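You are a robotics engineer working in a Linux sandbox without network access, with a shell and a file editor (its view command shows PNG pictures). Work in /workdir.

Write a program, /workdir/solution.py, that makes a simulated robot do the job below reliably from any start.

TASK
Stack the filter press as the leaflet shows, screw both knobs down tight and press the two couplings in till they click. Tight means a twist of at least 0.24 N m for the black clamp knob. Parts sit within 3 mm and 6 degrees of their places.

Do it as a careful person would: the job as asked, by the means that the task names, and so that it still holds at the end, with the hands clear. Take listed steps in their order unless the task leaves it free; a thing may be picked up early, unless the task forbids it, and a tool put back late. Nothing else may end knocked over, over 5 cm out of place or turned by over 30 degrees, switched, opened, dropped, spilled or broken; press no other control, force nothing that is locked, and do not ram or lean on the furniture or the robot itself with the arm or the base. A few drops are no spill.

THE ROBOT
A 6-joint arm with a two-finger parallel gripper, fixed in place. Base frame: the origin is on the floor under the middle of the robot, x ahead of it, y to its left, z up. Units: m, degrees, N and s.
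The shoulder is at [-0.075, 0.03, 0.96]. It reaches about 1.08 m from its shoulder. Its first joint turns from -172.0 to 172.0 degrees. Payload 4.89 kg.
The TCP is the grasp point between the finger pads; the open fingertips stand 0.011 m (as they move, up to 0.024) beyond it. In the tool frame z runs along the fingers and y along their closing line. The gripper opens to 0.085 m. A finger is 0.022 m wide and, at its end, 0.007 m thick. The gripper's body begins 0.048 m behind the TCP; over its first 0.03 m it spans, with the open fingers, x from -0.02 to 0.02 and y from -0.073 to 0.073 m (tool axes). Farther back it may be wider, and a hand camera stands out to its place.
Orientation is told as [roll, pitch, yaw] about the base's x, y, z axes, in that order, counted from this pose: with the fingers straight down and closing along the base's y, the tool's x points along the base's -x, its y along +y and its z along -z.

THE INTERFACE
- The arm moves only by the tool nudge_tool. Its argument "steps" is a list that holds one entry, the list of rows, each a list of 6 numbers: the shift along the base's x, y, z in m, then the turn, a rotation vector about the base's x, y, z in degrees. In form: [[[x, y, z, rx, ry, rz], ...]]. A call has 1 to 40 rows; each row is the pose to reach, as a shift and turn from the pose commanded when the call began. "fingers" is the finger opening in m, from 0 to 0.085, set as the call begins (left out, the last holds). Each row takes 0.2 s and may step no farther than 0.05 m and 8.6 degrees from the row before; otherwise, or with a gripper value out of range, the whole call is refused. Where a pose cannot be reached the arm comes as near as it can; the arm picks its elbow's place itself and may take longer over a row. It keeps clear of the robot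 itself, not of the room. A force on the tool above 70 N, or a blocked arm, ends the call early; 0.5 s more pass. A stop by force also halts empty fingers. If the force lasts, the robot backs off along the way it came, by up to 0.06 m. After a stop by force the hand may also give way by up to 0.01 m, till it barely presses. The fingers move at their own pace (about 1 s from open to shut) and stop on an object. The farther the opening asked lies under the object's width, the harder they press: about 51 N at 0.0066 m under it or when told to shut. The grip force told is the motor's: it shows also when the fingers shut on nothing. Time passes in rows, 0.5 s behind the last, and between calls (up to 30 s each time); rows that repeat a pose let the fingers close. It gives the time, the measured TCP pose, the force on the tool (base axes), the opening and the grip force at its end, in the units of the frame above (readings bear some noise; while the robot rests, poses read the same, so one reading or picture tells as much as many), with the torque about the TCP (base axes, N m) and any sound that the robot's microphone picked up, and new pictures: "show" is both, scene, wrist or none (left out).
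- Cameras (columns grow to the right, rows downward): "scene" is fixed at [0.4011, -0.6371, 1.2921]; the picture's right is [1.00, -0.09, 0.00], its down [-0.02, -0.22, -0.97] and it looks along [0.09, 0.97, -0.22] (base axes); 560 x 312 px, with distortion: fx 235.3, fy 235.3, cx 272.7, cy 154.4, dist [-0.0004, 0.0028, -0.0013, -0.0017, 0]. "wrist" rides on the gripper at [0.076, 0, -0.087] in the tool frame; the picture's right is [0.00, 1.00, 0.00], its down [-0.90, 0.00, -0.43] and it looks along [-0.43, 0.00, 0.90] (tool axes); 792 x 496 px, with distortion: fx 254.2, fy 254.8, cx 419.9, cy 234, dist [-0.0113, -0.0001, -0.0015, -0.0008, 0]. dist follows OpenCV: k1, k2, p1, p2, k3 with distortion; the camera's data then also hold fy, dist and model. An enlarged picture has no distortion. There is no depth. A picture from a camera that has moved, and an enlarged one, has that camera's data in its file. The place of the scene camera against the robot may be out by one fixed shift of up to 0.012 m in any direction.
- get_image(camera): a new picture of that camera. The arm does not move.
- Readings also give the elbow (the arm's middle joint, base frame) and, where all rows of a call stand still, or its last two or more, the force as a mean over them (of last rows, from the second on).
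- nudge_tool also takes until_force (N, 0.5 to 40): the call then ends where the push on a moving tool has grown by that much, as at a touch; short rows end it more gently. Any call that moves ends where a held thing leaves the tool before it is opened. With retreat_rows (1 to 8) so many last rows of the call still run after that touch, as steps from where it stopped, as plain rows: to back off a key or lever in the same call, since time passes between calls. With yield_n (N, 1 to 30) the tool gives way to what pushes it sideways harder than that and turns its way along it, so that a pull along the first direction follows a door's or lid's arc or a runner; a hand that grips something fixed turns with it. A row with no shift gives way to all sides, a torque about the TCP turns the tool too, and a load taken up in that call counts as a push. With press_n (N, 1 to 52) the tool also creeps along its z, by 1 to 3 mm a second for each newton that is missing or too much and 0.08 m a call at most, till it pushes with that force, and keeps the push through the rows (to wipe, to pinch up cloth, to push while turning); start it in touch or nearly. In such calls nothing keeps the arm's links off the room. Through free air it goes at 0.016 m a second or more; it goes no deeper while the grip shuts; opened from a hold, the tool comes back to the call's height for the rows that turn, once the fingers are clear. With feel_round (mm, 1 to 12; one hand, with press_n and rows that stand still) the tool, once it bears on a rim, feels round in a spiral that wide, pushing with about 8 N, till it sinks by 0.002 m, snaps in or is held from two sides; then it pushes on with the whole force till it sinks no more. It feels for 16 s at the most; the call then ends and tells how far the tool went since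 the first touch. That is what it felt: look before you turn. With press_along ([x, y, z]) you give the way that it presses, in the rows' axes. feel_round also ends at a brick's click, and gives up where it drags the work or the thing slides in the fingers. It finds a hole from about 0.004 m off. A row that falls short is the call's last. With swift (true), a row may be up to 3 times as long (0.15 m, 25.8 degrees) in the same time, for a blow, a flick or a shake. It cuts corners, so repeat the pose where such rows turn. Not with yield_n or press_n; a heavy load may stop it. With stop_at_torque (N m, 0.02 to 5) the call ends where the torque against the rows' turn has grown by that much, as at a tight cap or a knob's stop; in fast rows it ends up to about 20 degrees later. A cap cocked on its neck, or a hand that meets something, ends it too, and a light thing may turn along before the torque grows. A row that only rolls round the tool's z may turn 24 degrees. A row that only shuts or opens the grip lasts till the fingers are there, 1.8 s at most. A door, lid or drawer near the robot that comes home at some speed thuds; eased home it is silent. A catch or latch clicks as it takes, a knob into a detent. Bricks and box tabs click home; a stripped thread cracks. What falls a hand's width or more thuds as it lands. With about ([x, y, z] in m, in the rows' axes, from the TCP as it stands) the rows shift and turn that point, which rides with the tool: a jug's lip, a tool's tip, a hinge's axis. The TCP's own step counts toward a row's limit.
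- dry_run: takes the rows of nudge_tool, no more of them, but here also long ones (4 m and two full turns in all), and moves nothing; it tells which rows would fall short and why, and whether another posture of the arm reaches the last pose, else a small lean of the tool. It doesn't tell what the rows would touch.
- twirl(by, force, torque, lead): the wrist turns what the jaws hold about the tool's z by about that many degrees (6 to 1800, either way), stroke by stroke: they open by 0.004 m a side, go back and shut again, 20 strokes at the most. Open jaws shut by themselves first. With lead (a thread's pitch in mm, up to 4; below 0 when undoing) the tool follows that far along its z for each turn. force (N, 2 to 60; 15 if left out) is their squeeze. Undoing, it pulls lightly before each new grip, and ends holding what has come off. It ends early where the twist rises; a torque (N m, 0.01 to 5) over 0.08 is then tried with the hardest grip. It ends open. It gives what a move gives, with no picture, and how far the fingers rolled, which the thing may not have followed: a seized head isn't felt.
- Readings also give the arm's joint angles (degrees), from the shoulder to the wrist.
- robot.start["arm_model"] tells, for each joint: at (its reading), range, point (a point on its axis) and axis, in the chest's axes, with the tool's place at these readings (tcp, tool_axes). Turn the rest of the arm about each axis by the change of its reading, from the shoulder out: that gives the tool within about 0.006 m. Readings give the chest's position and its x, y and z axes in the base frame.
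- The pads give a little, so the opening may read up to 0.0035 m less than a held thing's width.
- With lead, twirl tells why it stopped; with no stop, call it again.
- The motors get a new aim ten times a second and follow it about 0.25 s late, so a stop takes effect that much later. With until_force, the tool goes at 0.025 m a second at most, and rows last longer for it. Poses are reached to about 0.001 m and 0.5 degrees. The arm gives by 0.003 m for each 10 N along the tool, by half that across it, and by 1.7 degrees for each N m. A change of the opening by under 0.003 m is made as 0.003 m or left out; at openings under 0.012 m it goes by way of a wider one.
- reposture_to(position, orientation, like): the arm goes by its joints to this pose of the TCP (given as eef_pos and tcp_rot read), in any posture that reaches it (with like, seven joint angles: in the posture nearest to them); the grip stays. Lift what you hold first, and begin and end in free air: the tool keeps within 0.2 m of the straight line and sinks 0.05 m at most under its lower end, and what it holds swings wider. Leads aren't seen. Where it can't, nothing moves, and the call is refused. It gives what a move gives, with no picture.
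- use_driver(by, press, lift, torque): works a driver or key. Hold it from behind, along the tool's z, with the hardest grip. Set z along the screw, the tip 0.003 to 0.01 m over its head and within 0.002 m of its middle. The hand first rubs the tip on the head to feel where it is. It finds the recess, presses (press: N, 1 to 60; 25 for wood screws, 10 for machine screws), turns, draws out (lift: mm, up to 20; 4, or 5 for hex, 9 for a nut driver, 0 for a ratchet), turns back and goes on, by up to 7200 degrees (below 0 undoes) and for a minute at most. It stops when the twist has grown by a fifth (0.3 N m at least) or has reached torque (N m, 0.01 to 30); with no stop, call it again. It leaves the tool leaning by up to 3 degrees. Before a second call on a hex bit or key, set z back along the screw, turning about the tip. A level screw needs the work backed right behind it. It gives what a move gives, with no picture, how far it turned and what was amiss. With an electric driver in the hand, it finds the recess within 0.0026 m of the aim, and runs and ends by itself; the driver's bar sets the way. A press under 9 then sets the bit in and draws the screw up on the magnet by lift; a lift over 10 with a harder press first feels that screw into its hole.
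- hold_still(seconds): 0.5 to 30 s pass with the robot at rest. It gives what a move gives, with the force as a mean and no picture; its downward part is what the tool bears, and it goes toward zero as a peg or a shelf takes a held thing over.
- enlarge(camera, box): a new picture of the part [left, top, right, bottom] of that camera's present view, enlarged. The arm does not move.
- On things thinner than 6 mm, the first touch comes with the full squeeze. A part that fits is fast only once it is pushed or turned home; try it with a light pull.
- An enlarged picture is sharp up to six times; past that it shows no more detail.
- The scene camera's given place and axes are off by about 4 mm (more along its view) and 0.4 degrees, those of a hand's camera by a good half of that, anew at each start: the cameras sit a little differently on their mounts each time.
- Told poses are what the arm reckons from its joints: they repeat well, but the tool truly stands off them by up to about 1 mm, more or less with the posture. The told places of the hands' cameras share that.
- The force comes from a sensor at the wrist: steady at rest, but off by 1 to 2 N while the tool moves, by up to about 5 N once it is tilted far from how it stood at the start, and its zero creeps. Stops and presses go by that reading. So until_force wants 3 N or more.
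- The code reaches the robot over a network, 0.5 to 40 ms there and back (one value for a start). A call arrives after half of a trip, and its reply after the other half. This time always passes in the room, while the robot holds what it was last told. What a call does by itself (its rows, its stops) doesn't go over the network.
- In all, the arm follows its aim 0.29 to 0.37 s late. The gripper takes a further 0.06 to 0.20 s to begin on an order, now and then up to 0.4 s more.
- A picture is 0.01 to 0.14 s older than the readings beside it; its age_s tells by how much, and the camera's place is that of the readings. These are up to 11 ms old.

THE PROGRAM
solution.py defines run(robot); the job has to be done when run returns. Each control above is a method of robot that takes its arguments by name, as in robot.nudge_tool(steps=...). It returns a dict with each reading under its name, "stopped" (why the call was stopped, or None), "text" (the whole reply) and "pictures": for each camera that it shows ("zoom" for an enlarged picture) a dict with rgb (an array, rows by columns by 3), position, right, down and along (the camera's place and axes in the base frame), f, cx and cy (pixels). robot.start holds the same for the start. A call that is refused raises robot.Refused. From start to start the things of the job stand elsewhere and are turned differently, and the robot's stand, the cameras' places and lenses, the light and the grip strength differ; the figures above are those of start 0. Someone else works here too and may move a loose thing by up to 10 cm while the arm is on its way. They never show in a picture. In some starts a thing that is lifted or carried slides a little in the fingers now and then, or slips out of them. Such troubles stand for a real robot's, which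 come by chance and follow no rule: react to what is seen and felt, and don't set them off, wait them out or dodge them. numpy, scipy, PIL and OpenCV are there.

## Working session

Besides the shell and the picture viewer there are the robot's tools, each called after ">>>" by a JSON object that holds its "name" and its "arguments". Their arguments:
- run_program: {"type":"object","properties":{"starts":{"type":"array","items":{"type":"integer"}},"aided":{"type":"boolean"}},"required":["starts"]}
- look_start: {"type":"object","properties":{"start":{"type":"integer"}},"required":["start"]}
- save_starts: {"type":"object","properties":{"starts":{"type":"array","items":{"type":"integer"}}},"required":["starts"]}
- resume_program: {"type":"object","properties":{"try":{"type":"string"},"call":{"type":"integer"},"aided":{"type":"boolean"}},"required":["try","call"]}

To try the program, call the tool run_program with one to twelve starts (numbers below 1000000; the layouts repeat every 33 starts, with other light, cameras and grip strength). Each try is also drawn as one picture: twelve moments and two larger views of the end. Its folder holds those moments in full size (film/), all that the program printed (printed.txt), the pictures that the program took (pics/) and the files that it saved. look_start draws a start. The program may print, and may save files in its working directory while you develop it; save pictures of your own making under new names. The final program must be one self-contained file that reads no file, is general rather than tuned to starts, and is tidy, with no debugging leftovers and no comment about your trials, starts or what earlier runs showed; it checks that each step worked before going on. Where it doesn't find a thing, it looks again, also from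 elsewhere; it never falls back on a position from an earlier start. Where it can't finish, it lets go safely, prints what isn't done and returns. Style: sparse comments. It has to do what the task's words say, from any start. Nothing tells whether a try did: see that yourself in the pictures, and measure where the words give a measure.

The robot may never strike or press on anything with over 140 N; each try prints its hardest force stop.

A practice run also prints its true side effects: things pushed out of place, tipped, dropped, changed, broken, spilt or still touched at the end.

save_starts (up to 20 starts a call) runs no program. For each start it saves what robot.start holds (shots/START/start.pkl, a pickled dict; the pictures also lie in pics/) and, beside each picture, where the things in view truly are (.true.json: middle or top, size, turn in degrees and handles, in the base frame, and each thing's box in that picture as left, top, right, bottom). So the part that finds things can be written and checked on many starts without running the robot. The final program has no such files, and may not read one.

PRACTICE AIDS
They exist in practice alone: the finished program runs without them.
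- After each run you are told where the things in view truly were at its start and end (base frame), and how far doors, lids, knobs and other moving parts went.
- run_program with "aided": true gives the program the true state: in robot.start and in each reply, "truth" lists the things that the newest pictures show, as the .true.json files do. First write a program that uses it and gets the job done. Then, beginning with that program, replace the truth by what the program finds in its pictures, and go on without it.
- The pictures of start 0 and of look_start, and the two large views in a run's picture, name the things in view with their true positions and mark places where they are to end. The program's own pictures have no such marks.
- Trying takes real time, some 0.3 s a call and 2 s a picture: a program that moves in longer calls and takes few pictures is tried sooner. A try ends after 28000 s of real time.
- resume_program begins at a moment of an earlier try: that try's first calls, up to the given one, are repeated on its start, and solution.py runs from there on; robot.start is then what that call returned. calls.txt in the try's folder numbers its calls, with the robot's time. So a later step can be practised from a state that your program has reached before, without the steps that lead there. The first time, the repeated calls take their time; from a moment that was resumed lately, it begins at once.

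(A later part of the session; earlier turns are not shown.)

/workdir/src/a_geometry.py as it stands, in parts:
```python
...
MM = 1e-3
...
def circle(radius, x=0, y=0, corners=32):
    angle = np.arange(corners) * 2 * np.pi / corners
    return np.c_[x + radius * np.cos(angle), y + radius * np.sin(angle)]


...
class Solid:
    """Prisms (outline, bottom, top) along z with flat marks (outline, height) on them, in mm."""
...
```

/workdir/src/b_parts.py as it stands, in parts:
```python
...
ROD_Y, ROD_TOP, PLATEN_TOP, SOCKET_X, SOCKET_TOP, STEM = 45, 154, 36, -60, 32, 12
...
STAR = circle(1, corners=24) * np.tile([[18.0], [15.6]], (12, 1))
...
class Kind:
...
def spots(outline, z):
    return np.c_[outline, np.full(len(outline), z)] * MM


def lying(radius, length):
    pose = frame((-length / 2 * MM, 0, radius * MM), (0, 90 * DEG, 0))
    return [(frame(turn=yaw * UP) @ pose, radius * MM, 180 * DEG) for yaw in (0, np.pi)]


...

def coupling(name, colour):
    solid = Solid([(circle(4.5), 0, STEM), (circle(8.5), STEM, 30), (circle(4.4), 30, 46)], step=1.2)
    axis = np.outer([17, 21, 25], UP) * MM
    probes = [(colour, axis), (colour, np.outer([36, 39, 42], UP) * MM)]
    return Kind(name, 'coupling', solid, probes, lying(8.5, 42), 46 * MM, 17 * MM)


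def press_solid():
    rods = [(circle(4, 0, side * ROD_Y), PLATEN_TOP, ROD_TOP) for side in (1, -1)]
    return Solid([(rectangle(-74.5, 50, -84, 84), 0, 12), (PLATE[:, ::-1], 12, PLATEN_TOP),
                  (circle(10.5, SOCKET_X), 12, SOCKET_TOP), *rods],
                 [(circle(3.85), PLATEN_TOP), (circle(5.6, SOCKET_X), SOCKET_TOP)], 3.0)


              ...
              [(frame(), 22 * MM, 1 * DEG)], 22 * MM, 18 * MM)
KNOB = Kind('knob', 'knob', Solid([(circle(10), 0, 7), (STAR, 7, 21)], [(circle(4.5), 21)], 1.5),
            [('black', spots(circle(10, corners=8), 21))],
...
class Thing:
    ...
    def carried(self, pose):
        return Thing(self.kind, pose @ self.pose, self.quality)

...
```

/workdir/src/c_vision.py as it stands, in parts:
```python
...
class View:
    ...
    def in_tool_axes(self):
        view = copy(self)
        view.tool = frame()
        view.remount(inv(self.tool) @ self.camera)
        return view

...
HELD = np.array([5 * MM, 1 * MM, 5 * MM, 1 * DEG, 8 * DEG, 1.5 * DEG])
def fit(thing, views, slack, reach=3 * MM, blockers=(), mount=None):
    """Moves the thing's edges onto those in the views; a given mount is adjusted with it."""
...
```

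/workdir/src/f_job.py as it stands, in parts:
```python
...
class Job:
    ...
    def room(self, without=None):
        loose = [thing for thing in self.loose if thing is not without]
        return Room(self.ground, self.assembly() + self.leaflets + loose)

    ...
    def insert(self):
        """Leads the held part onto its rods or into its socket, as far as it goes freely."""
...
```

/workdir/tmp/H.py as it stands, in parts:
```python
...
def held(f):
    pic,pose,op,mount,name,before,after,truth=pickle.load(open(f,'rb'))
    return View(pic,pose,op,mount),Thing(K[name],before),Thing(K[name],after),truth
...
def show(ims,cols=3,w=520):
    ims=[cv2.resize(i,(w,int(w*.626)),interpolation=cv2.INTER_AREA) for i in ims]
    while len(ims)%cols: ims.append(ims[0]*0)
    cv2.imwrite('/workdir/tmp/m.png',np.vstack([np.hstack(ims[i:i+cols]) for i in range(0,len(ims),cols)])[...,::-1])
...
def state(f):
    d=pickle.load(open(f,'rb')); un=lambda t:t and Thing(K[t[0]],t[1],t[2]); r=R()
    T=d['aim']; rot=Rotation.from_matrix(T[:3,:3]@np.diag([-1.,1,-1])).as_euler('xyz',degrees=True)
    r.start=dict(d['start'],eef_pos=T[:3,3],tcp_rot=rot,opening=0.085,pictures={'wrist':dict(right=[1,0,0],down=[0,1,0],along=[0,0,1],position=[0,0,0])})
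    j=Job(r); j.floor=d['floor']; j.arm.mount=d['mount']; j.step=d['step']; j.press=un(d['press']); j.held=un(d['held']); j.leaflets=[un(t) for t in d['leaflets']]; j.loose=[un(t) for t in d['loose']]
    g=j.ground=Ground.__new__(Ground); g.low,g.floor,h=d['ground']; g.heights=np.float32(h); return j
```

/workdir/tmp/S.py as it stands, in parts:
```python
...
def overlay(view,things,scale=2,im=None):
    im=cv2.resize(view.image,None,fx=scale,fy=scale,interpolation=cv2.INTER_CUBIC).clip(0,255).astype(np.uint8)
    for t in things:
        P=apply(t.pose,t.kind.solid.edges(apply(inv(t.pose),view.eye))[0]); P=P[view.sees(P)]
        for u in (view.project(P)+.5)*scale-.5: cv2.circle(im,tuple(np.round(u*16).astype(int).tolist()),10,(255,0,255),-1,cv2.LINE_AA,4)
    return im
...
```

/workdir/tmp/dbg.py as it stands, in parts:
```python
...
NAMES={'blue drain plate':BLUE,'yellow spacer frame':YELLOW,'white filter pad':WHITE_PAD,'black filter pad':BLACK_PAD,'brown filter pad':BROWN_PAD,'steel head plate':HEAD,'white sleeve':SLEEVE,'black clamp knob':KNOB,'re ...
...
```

```bash
cd /workdir; cat tmp/dbg.py tmp/H.py; cat tmp/t6.py tmp/data.py tmp/S.py
```

```text
# ======== practice logging (not part of the final file)
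import pickle, time, os, traceback, sys
np.set_printoptions(precision=2, suppress=True, linewidth=200)
NAMES={'blue drain plate':BLUE,'yellow spacer frame':YELLOW,'white filter pad':WHITE_PAD,'black filter pad':BLACK_PAD,'brown filter pad':BROWN_PAD,'steel head plate':HEAD,'white sleeve':SLEEVE,'black clamp knob':KNOB,'red inlet coupling':RED,'green outlet coupling':GREEN}
LOG=open('log.txt','w'); SAVE=True
def log(*a): print(*a,file=LOG,flush=True)
class Spy:
    def __init__(s,robot): s.r=robot; s.start=robot.start; s.Refused=robot.Refused; s.n=0; s.truth=[]; s.t=0; s.pic=None; s.job=None
    def __getattr__(s,name):
        def call(**kw):
            r=getattr(s.r,name)(**kw); s.n+=1; s.t=r.get('t',s.t)
            if r.get('truth'): s.truth=r['truth']
            if name in('get_image','enlarge'): s.pic=(s.n,next(iter(r['pictures'].values())))
            heard=[l for l in r['text'].split('\n') if 'heard' in l]
            if r.get('stopped') or heard or name=='twirl' or 'out of reach' in r['text']:
                log(f'      #{s.n} {name} stop={str(r.get("stopped"))[:70]} {heard} z={r["eef_pos"][2]} F={r["ft_force"]} open={r["opening"]}', r['text'].split('\n')[0][:200] if name=='twirl' else '')
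            return r
        return call
def terr(job,t):
    c=[(norm(np.array(u['centre'])-t.middle),u) for u in job.robot.truth if NAMES.get(u['name']) is t.kind and 'centre' in u]
    if not c: return ''
    u=min(c,key=lambda x:x[0])[1]; return f"err {(t.middle-u['centre'])*1e3}"
def wrapm(name,after=None):
    f=getattr(Job,name)
    def g(self,*a,**k):
        before=dict(held=self.held,press=self.press,t0=time.process_time())
        r=f(self,*a,**k)
        log(f'#{self.robot.n} t{self.robot.t:.0f} s{self.step} {name}', after(self,r,before,*a) if after else '')
        return r
    setattr(Job,name,g)
def delta(a,b): return f'd={(b[:3,3]-a[:3,3])*1e3} r={turn_between(a,b)/DEG}'
wrapm('calibrate',lambda j,r,b:f'floor {j.floor:.4f} mount {j.arm.mount[:3,3]*1e3}')
wrapm('survey',lambda j,r,b:f'cpu {time.process_time()-b["t0"]:.0f} leaflets {[round(float(l.quality),2) for l in j.leaflets]} loose {len(j.loose)}/{len(RECIPE)-j.step} '+' '.join(f'{t.kind.name[:3]}{t.quality:.2f}' for t in j.loose))
wrapm('pick_up',lambda j,r,b,t:f'{t.kind.name} direct={r} opening={j.arm.opening} F={j.arm.reply["grasp_force"]} lean={np.degrees(np.arccos(-j.arm.aim[2,2])):.0f}')
wrapm('lower',lambda j,r,b,g:f'short {r*1e3:.1f} F={j.arm.force} {delta(g,j.arm.pose)}')
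for m in ('put_down','find_seat','insert','click_in','tighten'): wrapm(m)
wrapm('is_seated',lambda j,r,b:r)
def held_after(j,r,b):
    if SAVE: pickle.dump((j.robot.pic[1],j.arm.pose,j.arm.opening,j.arm.mount,j.held.kind.name,b['held'].pose,j.held.pose,j.robot.truth),open(f'held{j.robot.n:04d}.pkl','wb'))
    return f'{j.held.kind.name} q{j.held.quality:.2f} {delta(b["held"].pose,j.held.pose)} '+terr(j,j.held.carried(j.arm.pose))
wrapm('measure_held',held_after)
_measure=Job.measure
def measure(self,thing,view,slack,blockers,reach=3*MM):
    r=_measure(self,thing,view,slack,blockers,reach)
    if r is None or SAVE>1: pickle.dump((self.robot.pic[1],self.arm.pose,self.arm.opening,self.arm.mount,thing.kind.name,thing.pose,[(b.kind.name,b.pose) for b in blockers],self.robot.truth,view.image.astype(np.uint8),None,view.focal,view.centre,view.distortion),open(f'meas{self.robot.n:04d}.pkl','wb'))
    log(f'#{self.robot.n}   measure {thing.kind.name}', 'NONE' if r is None else f'q{r.quality:.2f} {delta(thing.pose,r.pose)} '+terr(self,r))
    return r
Job.measure=measure
KINDS={k.name:k for k in RECIPE+[PRESS,LEAFLET]}
def pack(t): return t and (t.kind.name,t.pose,t.quality)
def unpack(t): return t and Thing(KINDS[t[0]],t[1],t[2])
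def checkpoint(j):
    g=j.ground
    pickle.dump(dict(floor=j.floor,mount=j.arm.mount,aim=j.arm.aim,step=j.step,press=pack(j.press),leaflets=[pack(t) for t in j.leaflets],loose=[pack(t) for t in j.loose],held=pack(j.held),ground=(g.low,g.floor,g.heights.astype(np.float16)),n=j.robot.n,start={k:j.robot.start[k] for k in ('arm_model','chest position')}),open(f'state{j.robot.n:04d}.pkl','wb'))
def hook(name):
    f=getattr(Job,name)
    def g(self,*a):
        checkpoint(self); log(f'--- #{self.robot.n} {name} {self.step} {RECIPE[self.step].name}')
        try: return f(self,*a)
        except Trouble as e: log('TROUBLE',e); raise
    setattr(Job,name,g)
hook('fit_next'); hook('recover')
RESUME=None
def resume(spy,f,first):
    d=pickle.load(open(f,'rb')); real=spy.start; spy.start=dict(real,**d['start'],pictures={'wrist':dict(right=[1,0,0],down=[0,1,0],along=[0,0,1],position=[0,0,0])})
    j=Job(spy); spy.n=d['n']; j.floor=d['floor']; j.arm.mount=d['mount']; j.arm.aim=d['aim']; j.step=d['step']; j.press=unpack(d['press']); j.held=unpack(d['held'])
    j.leaflets=[unpack(t) for t in d['leaflets']]; j.loose=[unpack(t) for t in d['loose']]; g=j.ground=Ground.__new__(Ground); g.low,g.floor,h=d['ground']; g.heights=np.float32(h)
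    first(j)
_run=run
def run(robot):
    spy=Spy(robot); t=time.time()
    try: resume(spy,*RESUME) if RESUME else _run(spy)
    except BaseException: log(traceback.format_exc()); print(traceback.format_exc()[-600:])
    log('end',spy.n,spy.t,time.time()-t)
import sys; sys.path.insert(0,'/workdir/tmp')
from S import *
K={k.name:k for k in RECIPE+[PRESS,LEAFLET]}
def held(f):
    pic,pose,op,mount,name,before,after,truth=pickle.load(open(f,'rb'))
    return View(pic,pose,op,mount),Thing(K[name],before),Thing(K[name],after),truth
def meas(f):
    pic,pose,op,mount,name,guess,bl,truth,im,told,focal,centre,dist=pickle.load(open(f,'rb'))
    z=View(pic,pose,op,mount); w=copy(z); w.image=np.float32(im); w.told=told; w.focal=focal; w.centre=centre; w.distortion=dist; w.size=np.array(im.shape[1::-1]); w.remount(mount); w.tone=w.bench_tone()
    return z,w,Thing(K[name],guess),[Thing(K[a],b) for a,b in bl],truth
def show(ims,cols=3,w=520):
    ims=[cv2.resize(i,(w,int(w*.626)),interpolation=cv2.INTER_AREA) for i in ims]
    while len(ims)%cols: ims.append(ims[0]*0)
    cv2.imwrite('/workdir/tmp/m.png',np.vstack([np.hstack(ims[i:i+cols]) for i in range(0,len(ims),cols)])[...,::-1])
def meas2(f):
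    pic,pose,op,mount,name,guess,bl,truth,im,told,focal,centre,dist=pickle.load(open(f,'rb'))
    z=View(pic,pose,op,mount); w=copy(z); w.image=np.float32(im); w.focal=focal; w.centre=centre; w.distortion=dist; w.size=np.array(im.shape[1::-1]); w.tone=w.bench_tone()
    return z,w,Thing(K[name],guess),[Thing(K[a],b) for a,b in bl],truth
class R: pass
def state(f):
    d=pickle.load(open(f,'rb')); un=lambda t:t and Thing(K[t[0]],t[1],t[2]); r=R()
    T=d['aim']; rot=Rotation.from_matrix(T[:3,:3]@np.diag([-1.,1,-1])).as_euler('xyz',degrees=True)
    r.start=dict(d['start'],eef_pos=T[:3,3],tcp_rot=rot,opening=0.085,pictures={'wrist':dict(right=[1,0,0],down=[0,1,0],along=[0,0,1],position=[0,0,0])})
    j=Job(r); j.floor=d['floor']; j.arm.mount=d['mount']; j.step=d['step']; j.press=un(d['press']); j.held=un(d['held']); j.leaflets=[un(t) for t in d['leaflets']]; j.loose=[un(t) for t in d['loose']]
    g=j.ground=Ground.__new__(Ground); g.low,g.floor,h=d['ground']; g.heights=np.float32(h); return j
import sys,os; sys.path.insert(0,'tmp')
from S import *
class R: pass
def scene(n):
    o=load(n); r=R(); r.start=o['start']; arm=Arm(r); vs=[cview(o,k,n) for k in ['s0','s1','s2','s3','s4','s5']]
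    f=f'tmp/scene{n}.pkl'
    if not os.path.exists(f):
        T=[t for t in truth(o) if t['name'] in NAMES]
        p=recognise(PRESS,1,vs,np.mean([t['centre'] for t in T],0),0.2,0.74,lifts=(0,))[0]
        L=recognise(LEAFLET,1,vs,apply(p.pose,[0.2,0,0]),0.3,0.74,[p],lifts=(0,))[0]
        th=[p,L]+[t for kind in dict.fromkeys(RECIPE) for t in recognise(kind,RECIPE.count(kind),vs,p.middle,0.55,0.74,[p,L])]
        pickle.dump([(t.kind.name,t.pose,t.quality) for t in th],open(f,'wb'))
    K={k.name:k for k in RECIPE+[PRESS,LEAFLET]}
    return arm,vs,[Thing(K[a],b,c) for a,b,c in pickle.load(open(f,'rb'))]
def seats(p):
    z=PLATEN_TOP*MM; out=[]
    for k in STACK: out.append(Thing(k,p.pose@frame((0,0,z),(0,0,np.pi/2)))); z+=k.height
    out+=[Thing(SLEEVE,p.pose@frame((0,s*0.045,z))) for s in(1,-1)]+[Thing(KNOB,p.pose@frame((0,s*0.045,z+0.022))) for s in(1,-1)]
    return out+[Thing(GREEN,p.pose@frame((-0.06,0,0.02))),Thing(RED,p.pose@frame((0,0,z-0.012)))]
if __name__=='__main__':
  for n in map(int,sys.argv[1:]):
    t0=time.time(); arm,vs,th=scene(n); p,L,*parts=th; t1=time.time()
    g=Ground(vs,th,p.middle,0.74,arm.hub); S=seats(p); line=''; t2=time.time()
    if n<4: cv2.imwrite(f'tmp/h{n}.png',cv2.applyColorMap(np.uint8(np.clip(np.sqrt(Room(g,th).heights/0.3),0,1)*255),cv2.COLORMAP_TURBO)[::-1,::-1])
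    over=tool_pose(p.middle+0.19*UP,bearing(p.pose[:,0])+np.pi/2)
    for t in list(parts):
        if norm(t.middle-p.middle)<0.2:
            late=plan_grasp(arm,Room(g,[p,L]+S[:RECIPE.index(t.kind)]),t); room=Room(g,[p,L]+[u for u in parts if u is not t]); gr=plan_grasp(arm,room,t)
            if gr and (not late or late.cost>gr.cost+5):
                grip=inv(gr.pose)@t.pose; hover=nudged(gr.pose,0.04*UP); q=plan_rest(arm,room,t.kind,grip,gr.opening,hover); t.pose=q
                line+=f" EARLY {t.kind.name}({np.degrees(np.arccos(-gr.pose[2,2]))*np.sign(gr.pose[2,0]):.0f},w{gr.width*1e3:.0f},c{room.clearance(arm.body(gr.pose,gr.opening))*1e3:.0f})"
    for i,kind in enumerate(RECIPE):
        opts=[]
        for t in parts:
            if t.kind is kind:
                room=Room(g,[p,L]+S[:i]+[u for u in parts if u is not t]); gr=plan_grasp(arm,room,t)
                if gr: opts.append((gr.cost,t,gr,room))
        if not opts: line+=f' [NO {kind.name}]'; parts.remove([t for t in parts if t.kind is kind][0]); continue
        _,t,gr,room=min(opts,key=lambda o:o[0]); parts.remove(t); hover=nudged(gr.pose,0.04*UP)
        try:
            plan_route(arm,room,over,hover,gr.opening,np.zeros((0,3)))
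            cl=room.clearance(arm.body(gr.pose,gr.opening))
            if not gr.direct or cl<0.005: line+=f" {kind.name.split()[0]}({np.degrees(np.arccos(-gr.pose[2,2]))*np.sign(gr.pose[2,0]):.0f},w{gr.width*1e3:.0f},c{cl*1e3:.0f}"+(')' if gr.direct else '')
            if not gr.direct:
                grip=inv(gr.pose)@t.pose; q=plan_rest(arm,room,kind,grip,gr.opening,hover)
                st=plan_route(arm,room,hover,nudged(q@inv(grip),0.04*UP),gr.width,apply(grip,kind.solid.cloud)); line+=f",d{norm(q[:3,3]-t.pose[:3,3])*100:.0f},z{max(s[2,3] for s in st)*100-74:.0f})"
        except Trouble as e: line+=f' [{kind.name}: {e}]'
    print(n,len(th),'%.2f'%min(t.quality for t in th),line,'t %.0f %.0f %.0f'%(t1-t0,t2-t1,time.time()-t2),flush=True)
import pickle,glob,re,numpy as np
FS={int(re.search(r'start(\d+)',f)[1]):f for f in glob.glob('/workdir/runs/01[3-6]_start*/survey.pkl')}
def load(n): return pickle.load(open(FS[n],'rb'))
KEYS=['over','s0','s1','s2','s3','s4','s5','leaf']
def truth(o):
    out=[]
    for k in KEYS:
        for t in o[k][1]:
            if 'centre' in t and not any(u['name']==t['name'] and np.linalg.norm(np.subtract(u['centre'],t['centre']))<0.003 for u in out): out.append(t)
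    return out
import glob,sys,time,pickle
exec(compile(''.join(open(f).read() for f in sorted(glob.glob('/workdir/src/*.py'))),'SRC','exec'))
from data import *
np.set_printoptions(precision=4,suppress=True,linewidth=170)
NAMES={'blue drain plate':BLUE,'yellow spacer frame':YELLOW,'white filter pad':WHITE_PAD,'black filter pad':BLACK_PAD,'brown filter pad':BROWN_PAD,'steel head plate':HEAD,'white sleeve':SLEEVE,'black clamp knob':KNOB,'red inlet coupling':RED,'green outlet coupling':GREEN}
def toolof(p,rot):
    T=frame(p); T[:3,:3]=Rotation.from_euler('xyz',rot,degrees=True).as_matrix()@np.diag([-1.,1,-1]); return T
def toldof(p): return frame(p['position'],Rotation.from_matrix(np.c_[p['right'],p['down'],p['along']]).as_rotvec())
def viewof(o,k,m=frame()): T=toolof(o[k][2],o[k][3]); return View(o[k][0],T,0.085,inv(T)@toldof(o[k][0])@m)
def overlay(view,things,scale=2,im=None):
    im=cv2.resize(view.image,None,fx=scale,fy=scale,interpolation=cv2.INTER_CUBIC).clip(0,255).astype(np.uint8)
    for t in things:
        P=apply(t.pose,t.kind.solid.edges(apply(inv(t.pose),view.eye))[0]); P=P[view.sees(P)]
        for u in (view.project(P)+.5)*scale-.5: cv2.circle(im,tuple(np.round(u*16).astype(int).tolist()),10,(255,0,255),-1,cv2.LINE_AA,4)
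    return im
MOUNTS=pickle.load(open('/workdir/tmp/mounts.pkl','rb'))
def cview(o,k,n): return viewof(o,k,MOUNTS[n])
```

```bash
cd /workdir; ls runs | tail -12; for s in 2 8; do echo == $s; sed -n '/fit_next 14/,$p' runs/022_start$s/log.txt | cut -c1-220; done
```

```text
016_start32
017_start0
018_start16
019_start2
020_start2
020_start23
020_start3
020_start4
021_start2
022_start2
022_start26
022_start8
== 2
--- #389 fit_next 14 green coupling
#393   measure green coupling q0.61 d=[0.12 0.14 0.  ] r=[0.   0.   0.71] err [-0.46  0.55  0.04]
#396 t978 s14 lower short 0.0 F=[-0.4 -0.1 -0.2] d=[-0.6   0.02  0.38] r=[-0.09 -0.05  0.11]
#400 t982 s14 measure_held green coupling q0.66 d=[-1.99 -0.49  0.32] r=[ 0.    1.92 -0.06] err [ 0.17 -1.18 -1.55]
#400 t982 s14 pick_up green coupling direct=False opening=0.0164 F=22.8 lean=0
#403 t984 s14 measure_held green coupling q0.65 d=[-0.39 -0.07  0.64] r=[ 0.   -0.24 -0.12] err [ 1.47 -0.86 -1.95]
#404 t987 s14 lower short 0.0 F=[0.  0.  0.5] d=[-0.48 -0.27  0.85] r=[-0.16 -0.02 -0.23]
#406 t990 s14 put_down 
#410   measure green coupling q0.71 d=[-1.12  0.78  0.  ] r=[-0.   -0.   -0.23] err [ 0.61 -0.43  0.1 ]
#413 t999 s14 lower short 0.0 F=[ 1.1 -1.9  0.2] d=[-0.46 -0.25 -0.2 ] r=[0.12 0.03 0.36]
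#417 t1003 s14 measure_held green coupling q0.75 d=[-0.01 -0.6   0.51] r=[ 0.01  0.51 -0.04] err [ 0.38  0.57 -0.78]
#417 t1003 s14 pick_up green coupling direct=True opening=0.0164 F=25.5 lean=45
#421 t1013 s14 measure_held green coupling q0.78 d=[-0.08 -0.03  0.25] r=[-0.01  0.58  0.02] err [ 0.48 -0.13  0.29]
#424   measure press q0.79 d=[ 0.03 -0.08  0.  ] r=[0.   0.   0.06] 
#424 t1018 s14 find_seat 
#427 t1024 s14 measure_held green coupling q0.77 d=[-0.03 -0.01  0.05] r=[ 0.02 -0.01 -0.07] err [ 1.17 -0.03  0.01]
      #430 nudge_tool stop=stopped in row 4: the force on the tool changed by as much as was aske [] z=0.8035 F=[-0.2, -0.9, 4.6] open=0.0164 
#430 t1028 s14 lower short 4.6 F=[-0.2 -0.9  4.6] d=[-0.06 -0.03  4.58] r=[-0.14 -0.32  0.16]
#430 t1028 s14 insert 
#435   measure green coupling q0.72 d=[ 0.32 -0.25  1.65] r=[ 0.    0.   -7.05] err [ 1.49  0.57 -0.75]
      #439 nudge_tool stop=stopped in row 5: the force on the tool changed by as much as was aske [] z=0.8376 F=[-0.1, -0.8, -0.2] open=0.0 
#439 t1044 s14 lower short 11.1 F=[-0.1 -0.8 -0.2] d=[ 0.11 -0.07 11.12] r=[ 0.1 -0.1 -0.1]
      #449 nudge_tool stop=stopped in row 4: the force on the tool passed its limit at 70 N (the  ['heard: snap'] z=0.8293 F=[0.3, -0.5, 3.0] open=0.0 
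TROUBLE stopped in row 4: the force on the tool passed its limit at 70 N (the readings are from after the stop); the commanded pose is now the measured one
--- #449 recover 14 green coupling
TROUBLE the press is not where it was
end 467 1099.2 1643.375981092453
== 8
--- #415 fit_next 14 green coupling
#419   measure green coupling q0.69 d=[-0.13  0.43  0.  ] r=[-0.   -0.   -0.19] err [-0.23 -0.02 -0.11]
#422 t958 s14 lower short 0.0 F=[0.  0.3 0.5] d=[-0.19  0.21 -0.37] r=[-0.02  0.1   0.23]
#426 t962 s14 measure_held green coupling q0.68 d=[-3.83 -0.02  5.13] r=[-0.02 -2.82  0.33] err [ 0.5  -2.85 -4.61]
#426 t962 s14 pick_up green coupling direct=False opening=0.0163 F=25.8 lean=0
#429 t964 s14 measure_held green coupling q0.70 d=[-0.29 -0.6   0.5 ] r=[ 0.03 -0.4  -0.72] err [ 0.17 -3.63 -4.85]
#430 t966 s14 lower short 0.0 F=[-0.5  0.5  0.3] d=[ 0.44 -0.74 -0.11] r=[-0.19 -0.16 -0.14]
#432 t969 s14 put_down 
#436   measure green coupling NONE
TROUBLE the green coupling is not where it was
--- #436 recover 14 green coupling
#452 t1001 s14 survey cpu 10 leaflets [0.98] loose 2/2 gre0.74 red0.73
#456   measure press q0.76 d=[-0.02 -0.47  0.  ] r=[0.  0.  0.2] 
#457   measure green coupling NONE
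#457 t1017 s14 is_seated False
--- #457 fit_next 14 green coupling
#461   measure green coupling q0.72 d=[ 0.46 -0.65  0.  ] r=[ 0.    0.   -0.43] err [-0.27 -0.38 -1.11]
#464 t1031 s14 lower short 0.0 F=[ 0.6  4.6 -0.1] d=[ 0.09 -0.25 -0.3 ] r=[-0.19 -0.1   0.12]
#468 t1035 s14 measure_held green coupling q0.73 d=[-0.12 -0.08  0.04] r=[-0.04 -0.15  0.06] err [-0.37 -0.45 -0.86]
#468 t1035 s14 pick_up green coupling direct=True opening=0.0163 F=25.4 lean=45
#472 t1044 s14 measure_held green coupling q0.80 d=[0.06 0.   0.21] r=[-0.05  0.94  0.1 ] err [ 0.32  0.25 -0.45]
#475   measure press q0.80 d=[-0.18  0.03  0.  ] r=[0.   0.   0.03] 
#475 t1050 s14 find_seat 
#478 t1055 s14 measure_held green coupling q0.77 d=[-0.09  0.01 -0.12] r=[-0.01 -0.93  0.  ] err [ 0.55 -0.16  0.31]
      #481 nudge_tool stop=stopped in row 4: the force on the tool changed by as much as was aske [] z=0.8045 F=[0.6, 3.8, 2.4] open=0.0163 
#481 t1059 s14 lower short 5.4 F=[0.6 3.8 2.4] d=[0.01 0.41 5.43] r=[-0.06 -0.28  0.01]
#484   measure press q0.79 d=[-0.19 -0.08  0.  ] r=[ 0.    0.   -0.05] 
#484 t1064 s14 find_seat 
#487 t1070 s14 measure_held green coupling q0.76 d=[-0.12  0.01 -0.01] r=[-0.   -0.6  -0.01] err [ 0.19 -0.37  0.23]
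      #490 nudge_tool stop=stopped in row 4: the force on the tool changed by as much as was aske [] z=0.8043 F=[0.2, 3.7, 2.9] open=0.0163 
#490 t1074 s14 lower short 5.1 F=[0.2 3.7 2.9] d=[0.04 0.24 5.14] r=[ 0.29 -0.35 -0.13]
#490 t1074 s14 insert 
#495   measure green coupling q0.66 d=[2.16 1.87 1.5 ] r=[ 0.    0.   -1.24] err [ 2.63  1.72 -1.05]
      #499 nudge_tool stop=stopped in row 5: the force on the tool changed by as much as was aske [] z=0.8391 F=[-0.2, 0.7, 2.6] open=0.0 
#499 t1088 s14 lower short 12.9 F=[-0.2  0.7  2.6] d=[ 0.47 -0.02 12.91] r=[0.   0.   0.11]
      #516 nudge_tool stop=None ['heard: snap'] z=0.8295 F=[-7.7, -4.8, 49.7] open=0.0 
#517 t1115 s14 click_in 
#521   measure press q0.77 d=[0.4  0.18 0.  ] r=[ 0.    0.   -0.31] 
#522   measure green coupling NONE
#522 t1120 s14 is_seated False
TROUBLE the green coupling is not seated
--- #522 recover 14 green coupling
#537 t1146 s14 survey cpu 11 leaflets [1.0] loose 1/2 red0.71
#541   measure press q0.76 d=[0.04 0.15 0.  ] r=[ 0.    0.   -0.07] 
#542   measure green coupling NONE
#542 t1163 s14 is_seated False
--- #542 fit_next 14 green coupling
TROUBLE no green coupling is in sight and within reach
--- #542 recover 14 green coupling
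#557 t1189 s14 survey cpu 10 leaflets [1.0] loose 1/2 red0.73
#561   measure press q0.77 d=[0.32 0.33 0.  ] r=[ 0.    0.   -0.04] 
#562   measure green coupling NONE
#562 t1205 s14 is_seated False
--- #562 fit_next 14 green coupling
TROUBLE no green coupling is in sight and within reach
end 562 1205.0 1571.0783977508545
```

```bash
cd /workdir; python3 - <<'E'
import re
s=open('src/b_parts.py').read()
old=s[s.index("def coupling(name, colour):"):s.index("def press_solid")]
new='''def coupling(name, colour):
    barbs = [(circle(5), z) for z in (34, 38, 42)]
    solid = Solid([(circle(4.5), 0.3, STEM), (circle(8), STEM + 0.2, 29.5), (circle(4.2), 29.5, 46)],
                  barbs + [(circle(2.7), 46)], 1.2)
    probes = [(colour, spots(circle(6.5, corners=8), 24)), (colour, spots(circle(3.4, corners=6), 40))]
    return Kind(name, 'coupling', solid, probes, lying(8, 42), 46 * MM, 16 * MM)


'''
s=s.replace(old,new)
s=s.replace("Solid([(circle(10), 0, 7), (STAR, 7, 21)]","Solid([(circle(10), 0, 8), (STAR, 8, 21)]")
open('src/b_parts.py','w').write(s)
E
cat > tmp/t10.py <<'E'
import sys; sys.path.insert(0,'/workdir/tmp')
from H import *
ims=[]
for f in sorted(glob.glob('runs/022_start*/held*.pkl')):
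    v,b,a,tr=held(f)
    if b.kind.form not in sys.argv[1:]: continue
    z=v.in_tool_axes()
    h=max((fit(b,[z],HELD,r) for r in (2*MM,7*MM)),key=lambda t:t.quality)
    def err(t):
        t=t.carried(v.tool); c=[np.array(u['centre']) for u in tr if NAMES.get(u['name']) is t.kind and 'centre' in u]
        return min((t.middle-x for x in c),key=norm)*1e3
    print(f[5:],b.kind.name,'q%.2f'%h.quality,'old',err(a).round(1),'new',err(h).round(1)); ims.append(overlay(z,[h],1))
show(ims[:12],3,520)
E
OMP_NUM_THREADS=1 python3 tmp/t10.py knob coupling
```

```text
022_start2/held0348.pkl knob q0.75 old [ 0.2  0.3 -0.4] new [ 0.5  0.  -0.7]
022_start2/held0352.pkl knob q0.69 old [-0.1  0.4 -0.5] new [-0.3  0.4 -0.3]
022_start2/held0374.pkl knob q0.78 old [ 0.5  0.4 -0.5] new [ 0.3  0.3 -0.4]
022_start2/held0378.pkl knob q0.72 old [0.3 0.6 0.2] new [ 0.5  0.6 -0.1]
022_start2/held0400.pkl green coupling q0.72 old [ 0.2 -1.2 -1.6] new [-0.7  0.3  0.8]
022_start2/held0403.pkl green coupling q0.69 old [ 1.5 -0.9 -2. ] new [ 0.5 -0.  -0.2]
022_start2/held0417.pkl green coupling q0.78 old [ 0.4  0.6 -0.8] new [ 0.4  0.5 -1.3]
022_start2/held0421.pkl green coupling q0.79 old [ 0.5 -0.1  0.3] new [-0.5 -0.1  0.5]
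022_start2/held0427.pkl green coupling q0.80 old [ 1.2 -0.   0. ] new [0.3 0.  0.2]
022_start8/held0374.pkl knob q0.85 old [ 0.1 -0.1 -0.2] new [ 0.5  0.  -0.6]
022_start8/held0378.pkl knob q0.72 old [ 0.7 -0.  -0.4] new [ 0.6 -0.1 -0.2]
022_start8/held0400.pkl knob q0.80 old [ 0.2 -0.5 -0.3] new [ 0.1 -0.4 -0.2]
022_start8/held0404.pkl knob q0.75 old [ 1.1 -0.4 -1.1] new [ 0.9 -0.5 -0.9]
022_start8/held0426.pkl green coupling q0.74 old [ 0.5 -2.9 -4.6] new [-0.2 -0.   0.1]
022_start8/held0429.pkl green coupling q0.78 old [ 0.2 -3.6 -4.9] new [-0.  -1.  -0.3]
022_start8/held0468.pkl green coupling q0.78 old [-0.4 -0.5 -0.9] new [-0.4 -0.5 -1.5]
022_start8/held0472.pkl green coupling q0.81 old [ 0.3  0.3 -0.5] new [-0.6 -0.7 -0.2]
022_start8/held0478.pkl green coupling q0.79 old [ 0.6 -0.2  0.3] new [ 0.3 -0.4  0.4]
022_start8/held0487.pkl green coupling q0.82 old [ 0.2 -0.4  0.2] new [-0.5 -1.   0.3]
```

View /workdir/tmp/m.png

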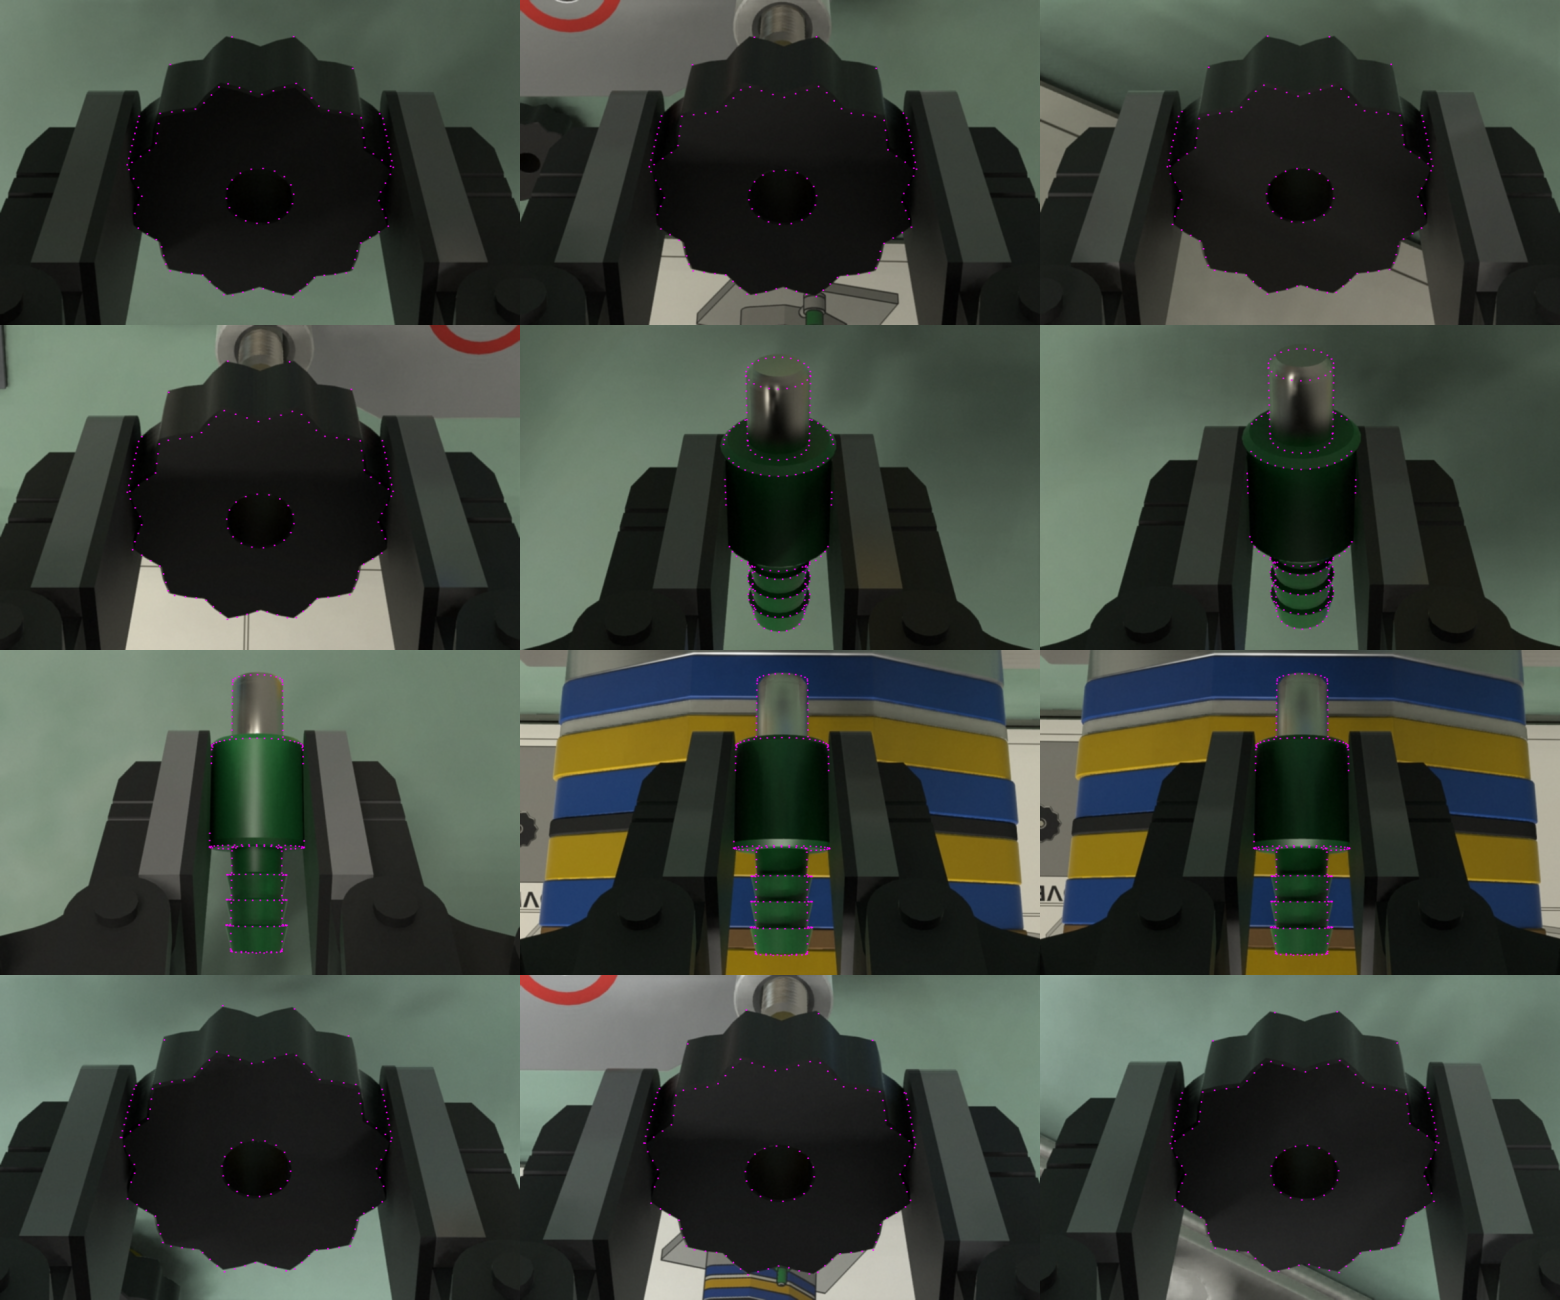

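```bash
cd /workdir; cat runs/022_start2/printed.txt | tail -20; ls runs/022_start2 | head -80 | tr '\n' ' '; grep -n "twirl" runs/022_start2/log.txt | cut -c1-420; grep -n "twirl" runs/022_start2/calls.txt | head
```

```text
Trying again: stopped in row 4: the force on the tool passed its limit at 70 N (the readings are from after the stop); the commanded pose is now the measured one
Not done: the press is not where it was
calls.txt film film.png held0058.pkl held0062.pkl held0082.pkl held0086.pkl held0106.pkl held0110.pkl held0130.pkl held0134.pkl held0154.pkl held0158.pkl held0178.pkl held0182.pkl held0202.pkl held0206.pkl held0226.pkl held0230.pkl held0251.pkl held0256.pkl held0276.pkl held0280.pkl held0300.pkl held0304.pkl held0324.pkl held0328.pkl held0348.pkl held0352.pkl held0374.pkl held0378.pkl held0400.pkl held0403.pkl held0417.pkl held0421.pkl held0427.pkl log.txt pics printed.txt solution.py state0047.pkl state0071.pkl state0095.pkl state0119.pkl state0143.pkl state0167.pkl state0191.pkl state0215.pkl state0239.pkl state0265.pkl state0289.pkl state0313.pkl state0337.pkl state0363.pkl state0389.pkl state0449.pkl 144:      #356 twirl stop=None [] z=0.9186 F=[0.3, 0.1, 1.2] open=0.0516 t: 630.7
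145:      #357 twirl stop=None [] z=0.9164 F=[-0.1, -0.3, 0.3] open=0.0516 t: 700.5
146:      #358 twirl stop=the twist at the wrist rose to the torque asked for [] z=0.9156 F=[-0.5, -0.7, 0.3] open=0.052 t: 752.6
160:      #382 twirl stop=None [] z=0.9196 F=[-0.5, -0.5, -0.2] open=0.0516 t: 854.1
161:      #383 twirl stop=None [] z=0.9189 F=[-0.2, 0.1, 0.2] open=0.0516 t: 922.8
162:      #384 twirl stop=the twist at the wrist rose to the torque asked for [] z=0.9188 F=[-0.4, 0.3, 0.2] open=0.052 t: 961.6
356:356 630.7 s twirl
357:357 700.5 s twirl
358:358 752.6 s twirl
382:382 854.1 s twirl
383:383 922.8 s twirl
384:384 961.6 s twirl
```

```bash
cd /workdir; tail -22 runs/022_start26/log.txt | cut -c1-200; ls runs/022_start26/state*; cat > tmp/t11.py <<'E'
import sys; sys.path.insert(0,'/workdir/tmp')
from H import *
j=state(sys.argv[1]); r=j.room()
im=cv2.applyColorMap(np.uint8(np.clip(np.sqrt(r.heights/0.3),0,1)*255),cv2.COLORMAP_TURBO)[::-1,::-1]
cv2.imwrite('tmp/h.png',im)
E
OMP_NUM_THREADS=1 python3 tmp/t11.py $(ls runs/022_start26/state* | tail -2 | head -1)
```

```text
#176   measure blue plate NONE
#176 t354 s3 is_seated False
--- #176 fit_next 3 blue plate
#180   measure blue plate q0.93 d=[0.74 0.91 0.43] r=[0.   0.   0.17] err [-0.9  -0.64 -0.21]
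#183 t365 s3 lower short 0.0 F=[ 0.3 -0.2  0.4] d=[-0.3   0.34  0.09] r=[-0.28 -0.15  0.08]
#187 t369 s3 measure_held blue plate q0.91 d=[-0.12  0.39  0.11] r=[-0.11 -0.2  -0.24] err [-0.71 -0.6  -0.22]
#187 t369 s3 pick_up blue plate direct=True opening=0.056 F=25.4 lean=0
#191 t377 s3 measure_held blue plate q0.91 d=[ 0.08 -0.01 -0.21] r=[-0.06  0.17 -0.03] err [-0.26  0.45 -0.41]
#194 t384 s3 lower short 0.0 F=[0.5 0.6 0. ] d=[ 0.16 -0.01 -0.38] r=[ 0.1  -0.13  0.17]
#194 t384 s3 insert 
#199   measure press q0.93 d=[0.31 0.1  0.  ] r=[ 0.    0.   -0.07] 
#200   measure blue plate q0.98 d=[-0.18 -0.23  0.53] r=[0.   0.   0.22] err [-0.32  0.4  -0.11]
#200 t391 s3 is_seated True
--- #200 fit_next 4 black pad
#204   measure black pad q0.98 d=[ 0.89 -0.43 -0.7 ] r=[0.   0.   0.27] err [ 0.01  0.07 -0.13]
#207 t401 s4 lower short 0.0 F=[-0.1 -0.1  0.4] d=[-0.22  0.12  0.28] r=[-0.01 -0.05  0.13]
#211 t405 s4 measure_held black pad q0.94 d=[-0.04  0.04 -0.57] r=[-0.43 -0.26 -0.02] err [-0.86  0.26  0.64]
#211 t405 s4 pick_up black pad direct=False opening=0.0685 F=15.5 lean=4
TROUBLE there is no free place for the black pad
--- #211 recover 4 black pad
TROUBLE the press is not where it was
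end 227 443.4 409.1622579097748
runs/022_start26/state0047.pkl
runs/022_start26/state0071.pkl
runs/022_start26/state0095.pkl
runs/022_start26/state0119.pkl
runs/022_start26/state0131.pkl
runs/022_start26/state0152.pkl
runs/022_start26/state0156.pkl
runs/022_start26/state0176.pkl
runs/022_start26/state0200.pkl
runs/022_start26/state0211.pkl
```

View /workdir/tmp/h.png

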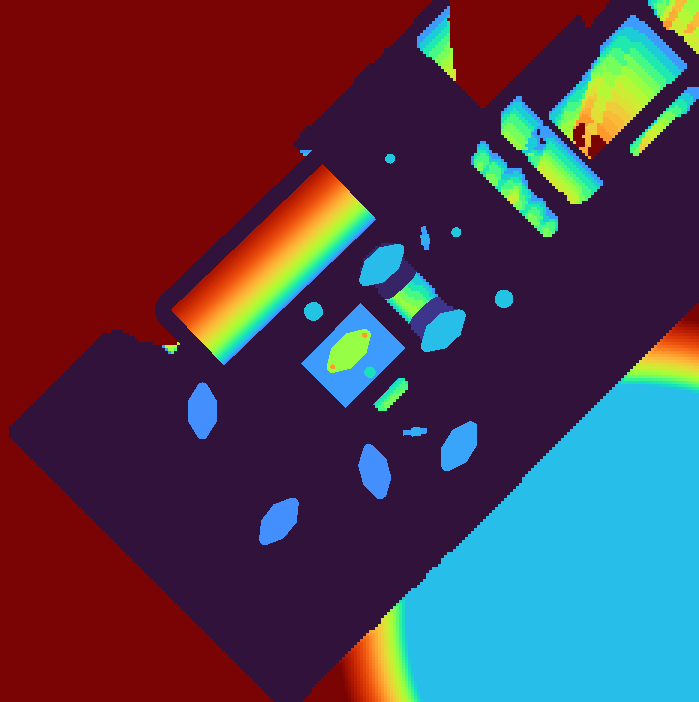

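```bash
cd /workdir; ls runs/022_start26/pics | head -100 | tr '\n' ' '
```

```text
000_scene.json 000_scene.png 000_wrist.json 000_wrist.png 003_wrist.json 003_wrist.png 006_wrist.json 006_wrist.png 007_zoom.json 007_zoom.png 009_wrist.json 009_wrist.png 010_zoom.json 010_zoom.png 013_wrist.json 013_wrist.png 014_zoom.json 014_zoom.png 016_wrist.json 016_wrist.png 017_zoom.json 017_zoom.png 020_wrist.json 020_wrist.png 021_zoom.json 021_zoom.png 023_wrist.json 023_wrist.png 024_zoom.json 024_zoom.png 027_wrist.json 027_wrist.png 028_zoom.json 028_zoom.png 030_wrist.json 030_wrist.png 031_zoom.json 031_zoom.png 034_wrist.json 034_wrist.png 035_zoom.json 035_zoom.png 037_wrist.json 037_wrist.png 038_zoom.json 038_zoom.png 041_wrist.json 041_wrist.png 042_zoom.json 042_zoom.png 045_wrist.json 045_wrist.png 047_wrist.json 047_wrist.png 050_wrist.json 050_wrist.png 052_wrist.json 052_wrist.png 055_wrist.json 055_wrist.png 057_wrist.json 057_wrist.png 062_wrist.json 062_wrist.png 063_zoom.json 063_zoom.png 070_wrist.json 070_wrist.png 071_zoom.json 071_zoom.png 075_wrist.json 075_wrist.png 076_zoom.json 076_zoom.png 084_wrist.json 084_wrist.png 085_zoom.json 085_zoom.png 086_zoom.json 086_zoom.png 090_wrist.json 090_wrist.png 091_zoom.json 091_zoom.png 098_wrist.json 098_wrist.png 099_zoom.json 099_zoom.png 103_wrist.json 103_wrist.png 104_zoom.json 104_zoom.png 112_wrist.json 112_wrist.png 113_zoom.json 113_zoom.png 114_zoom.json 114_zoom.png 118_wrist.json 118_wrist.png 
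```

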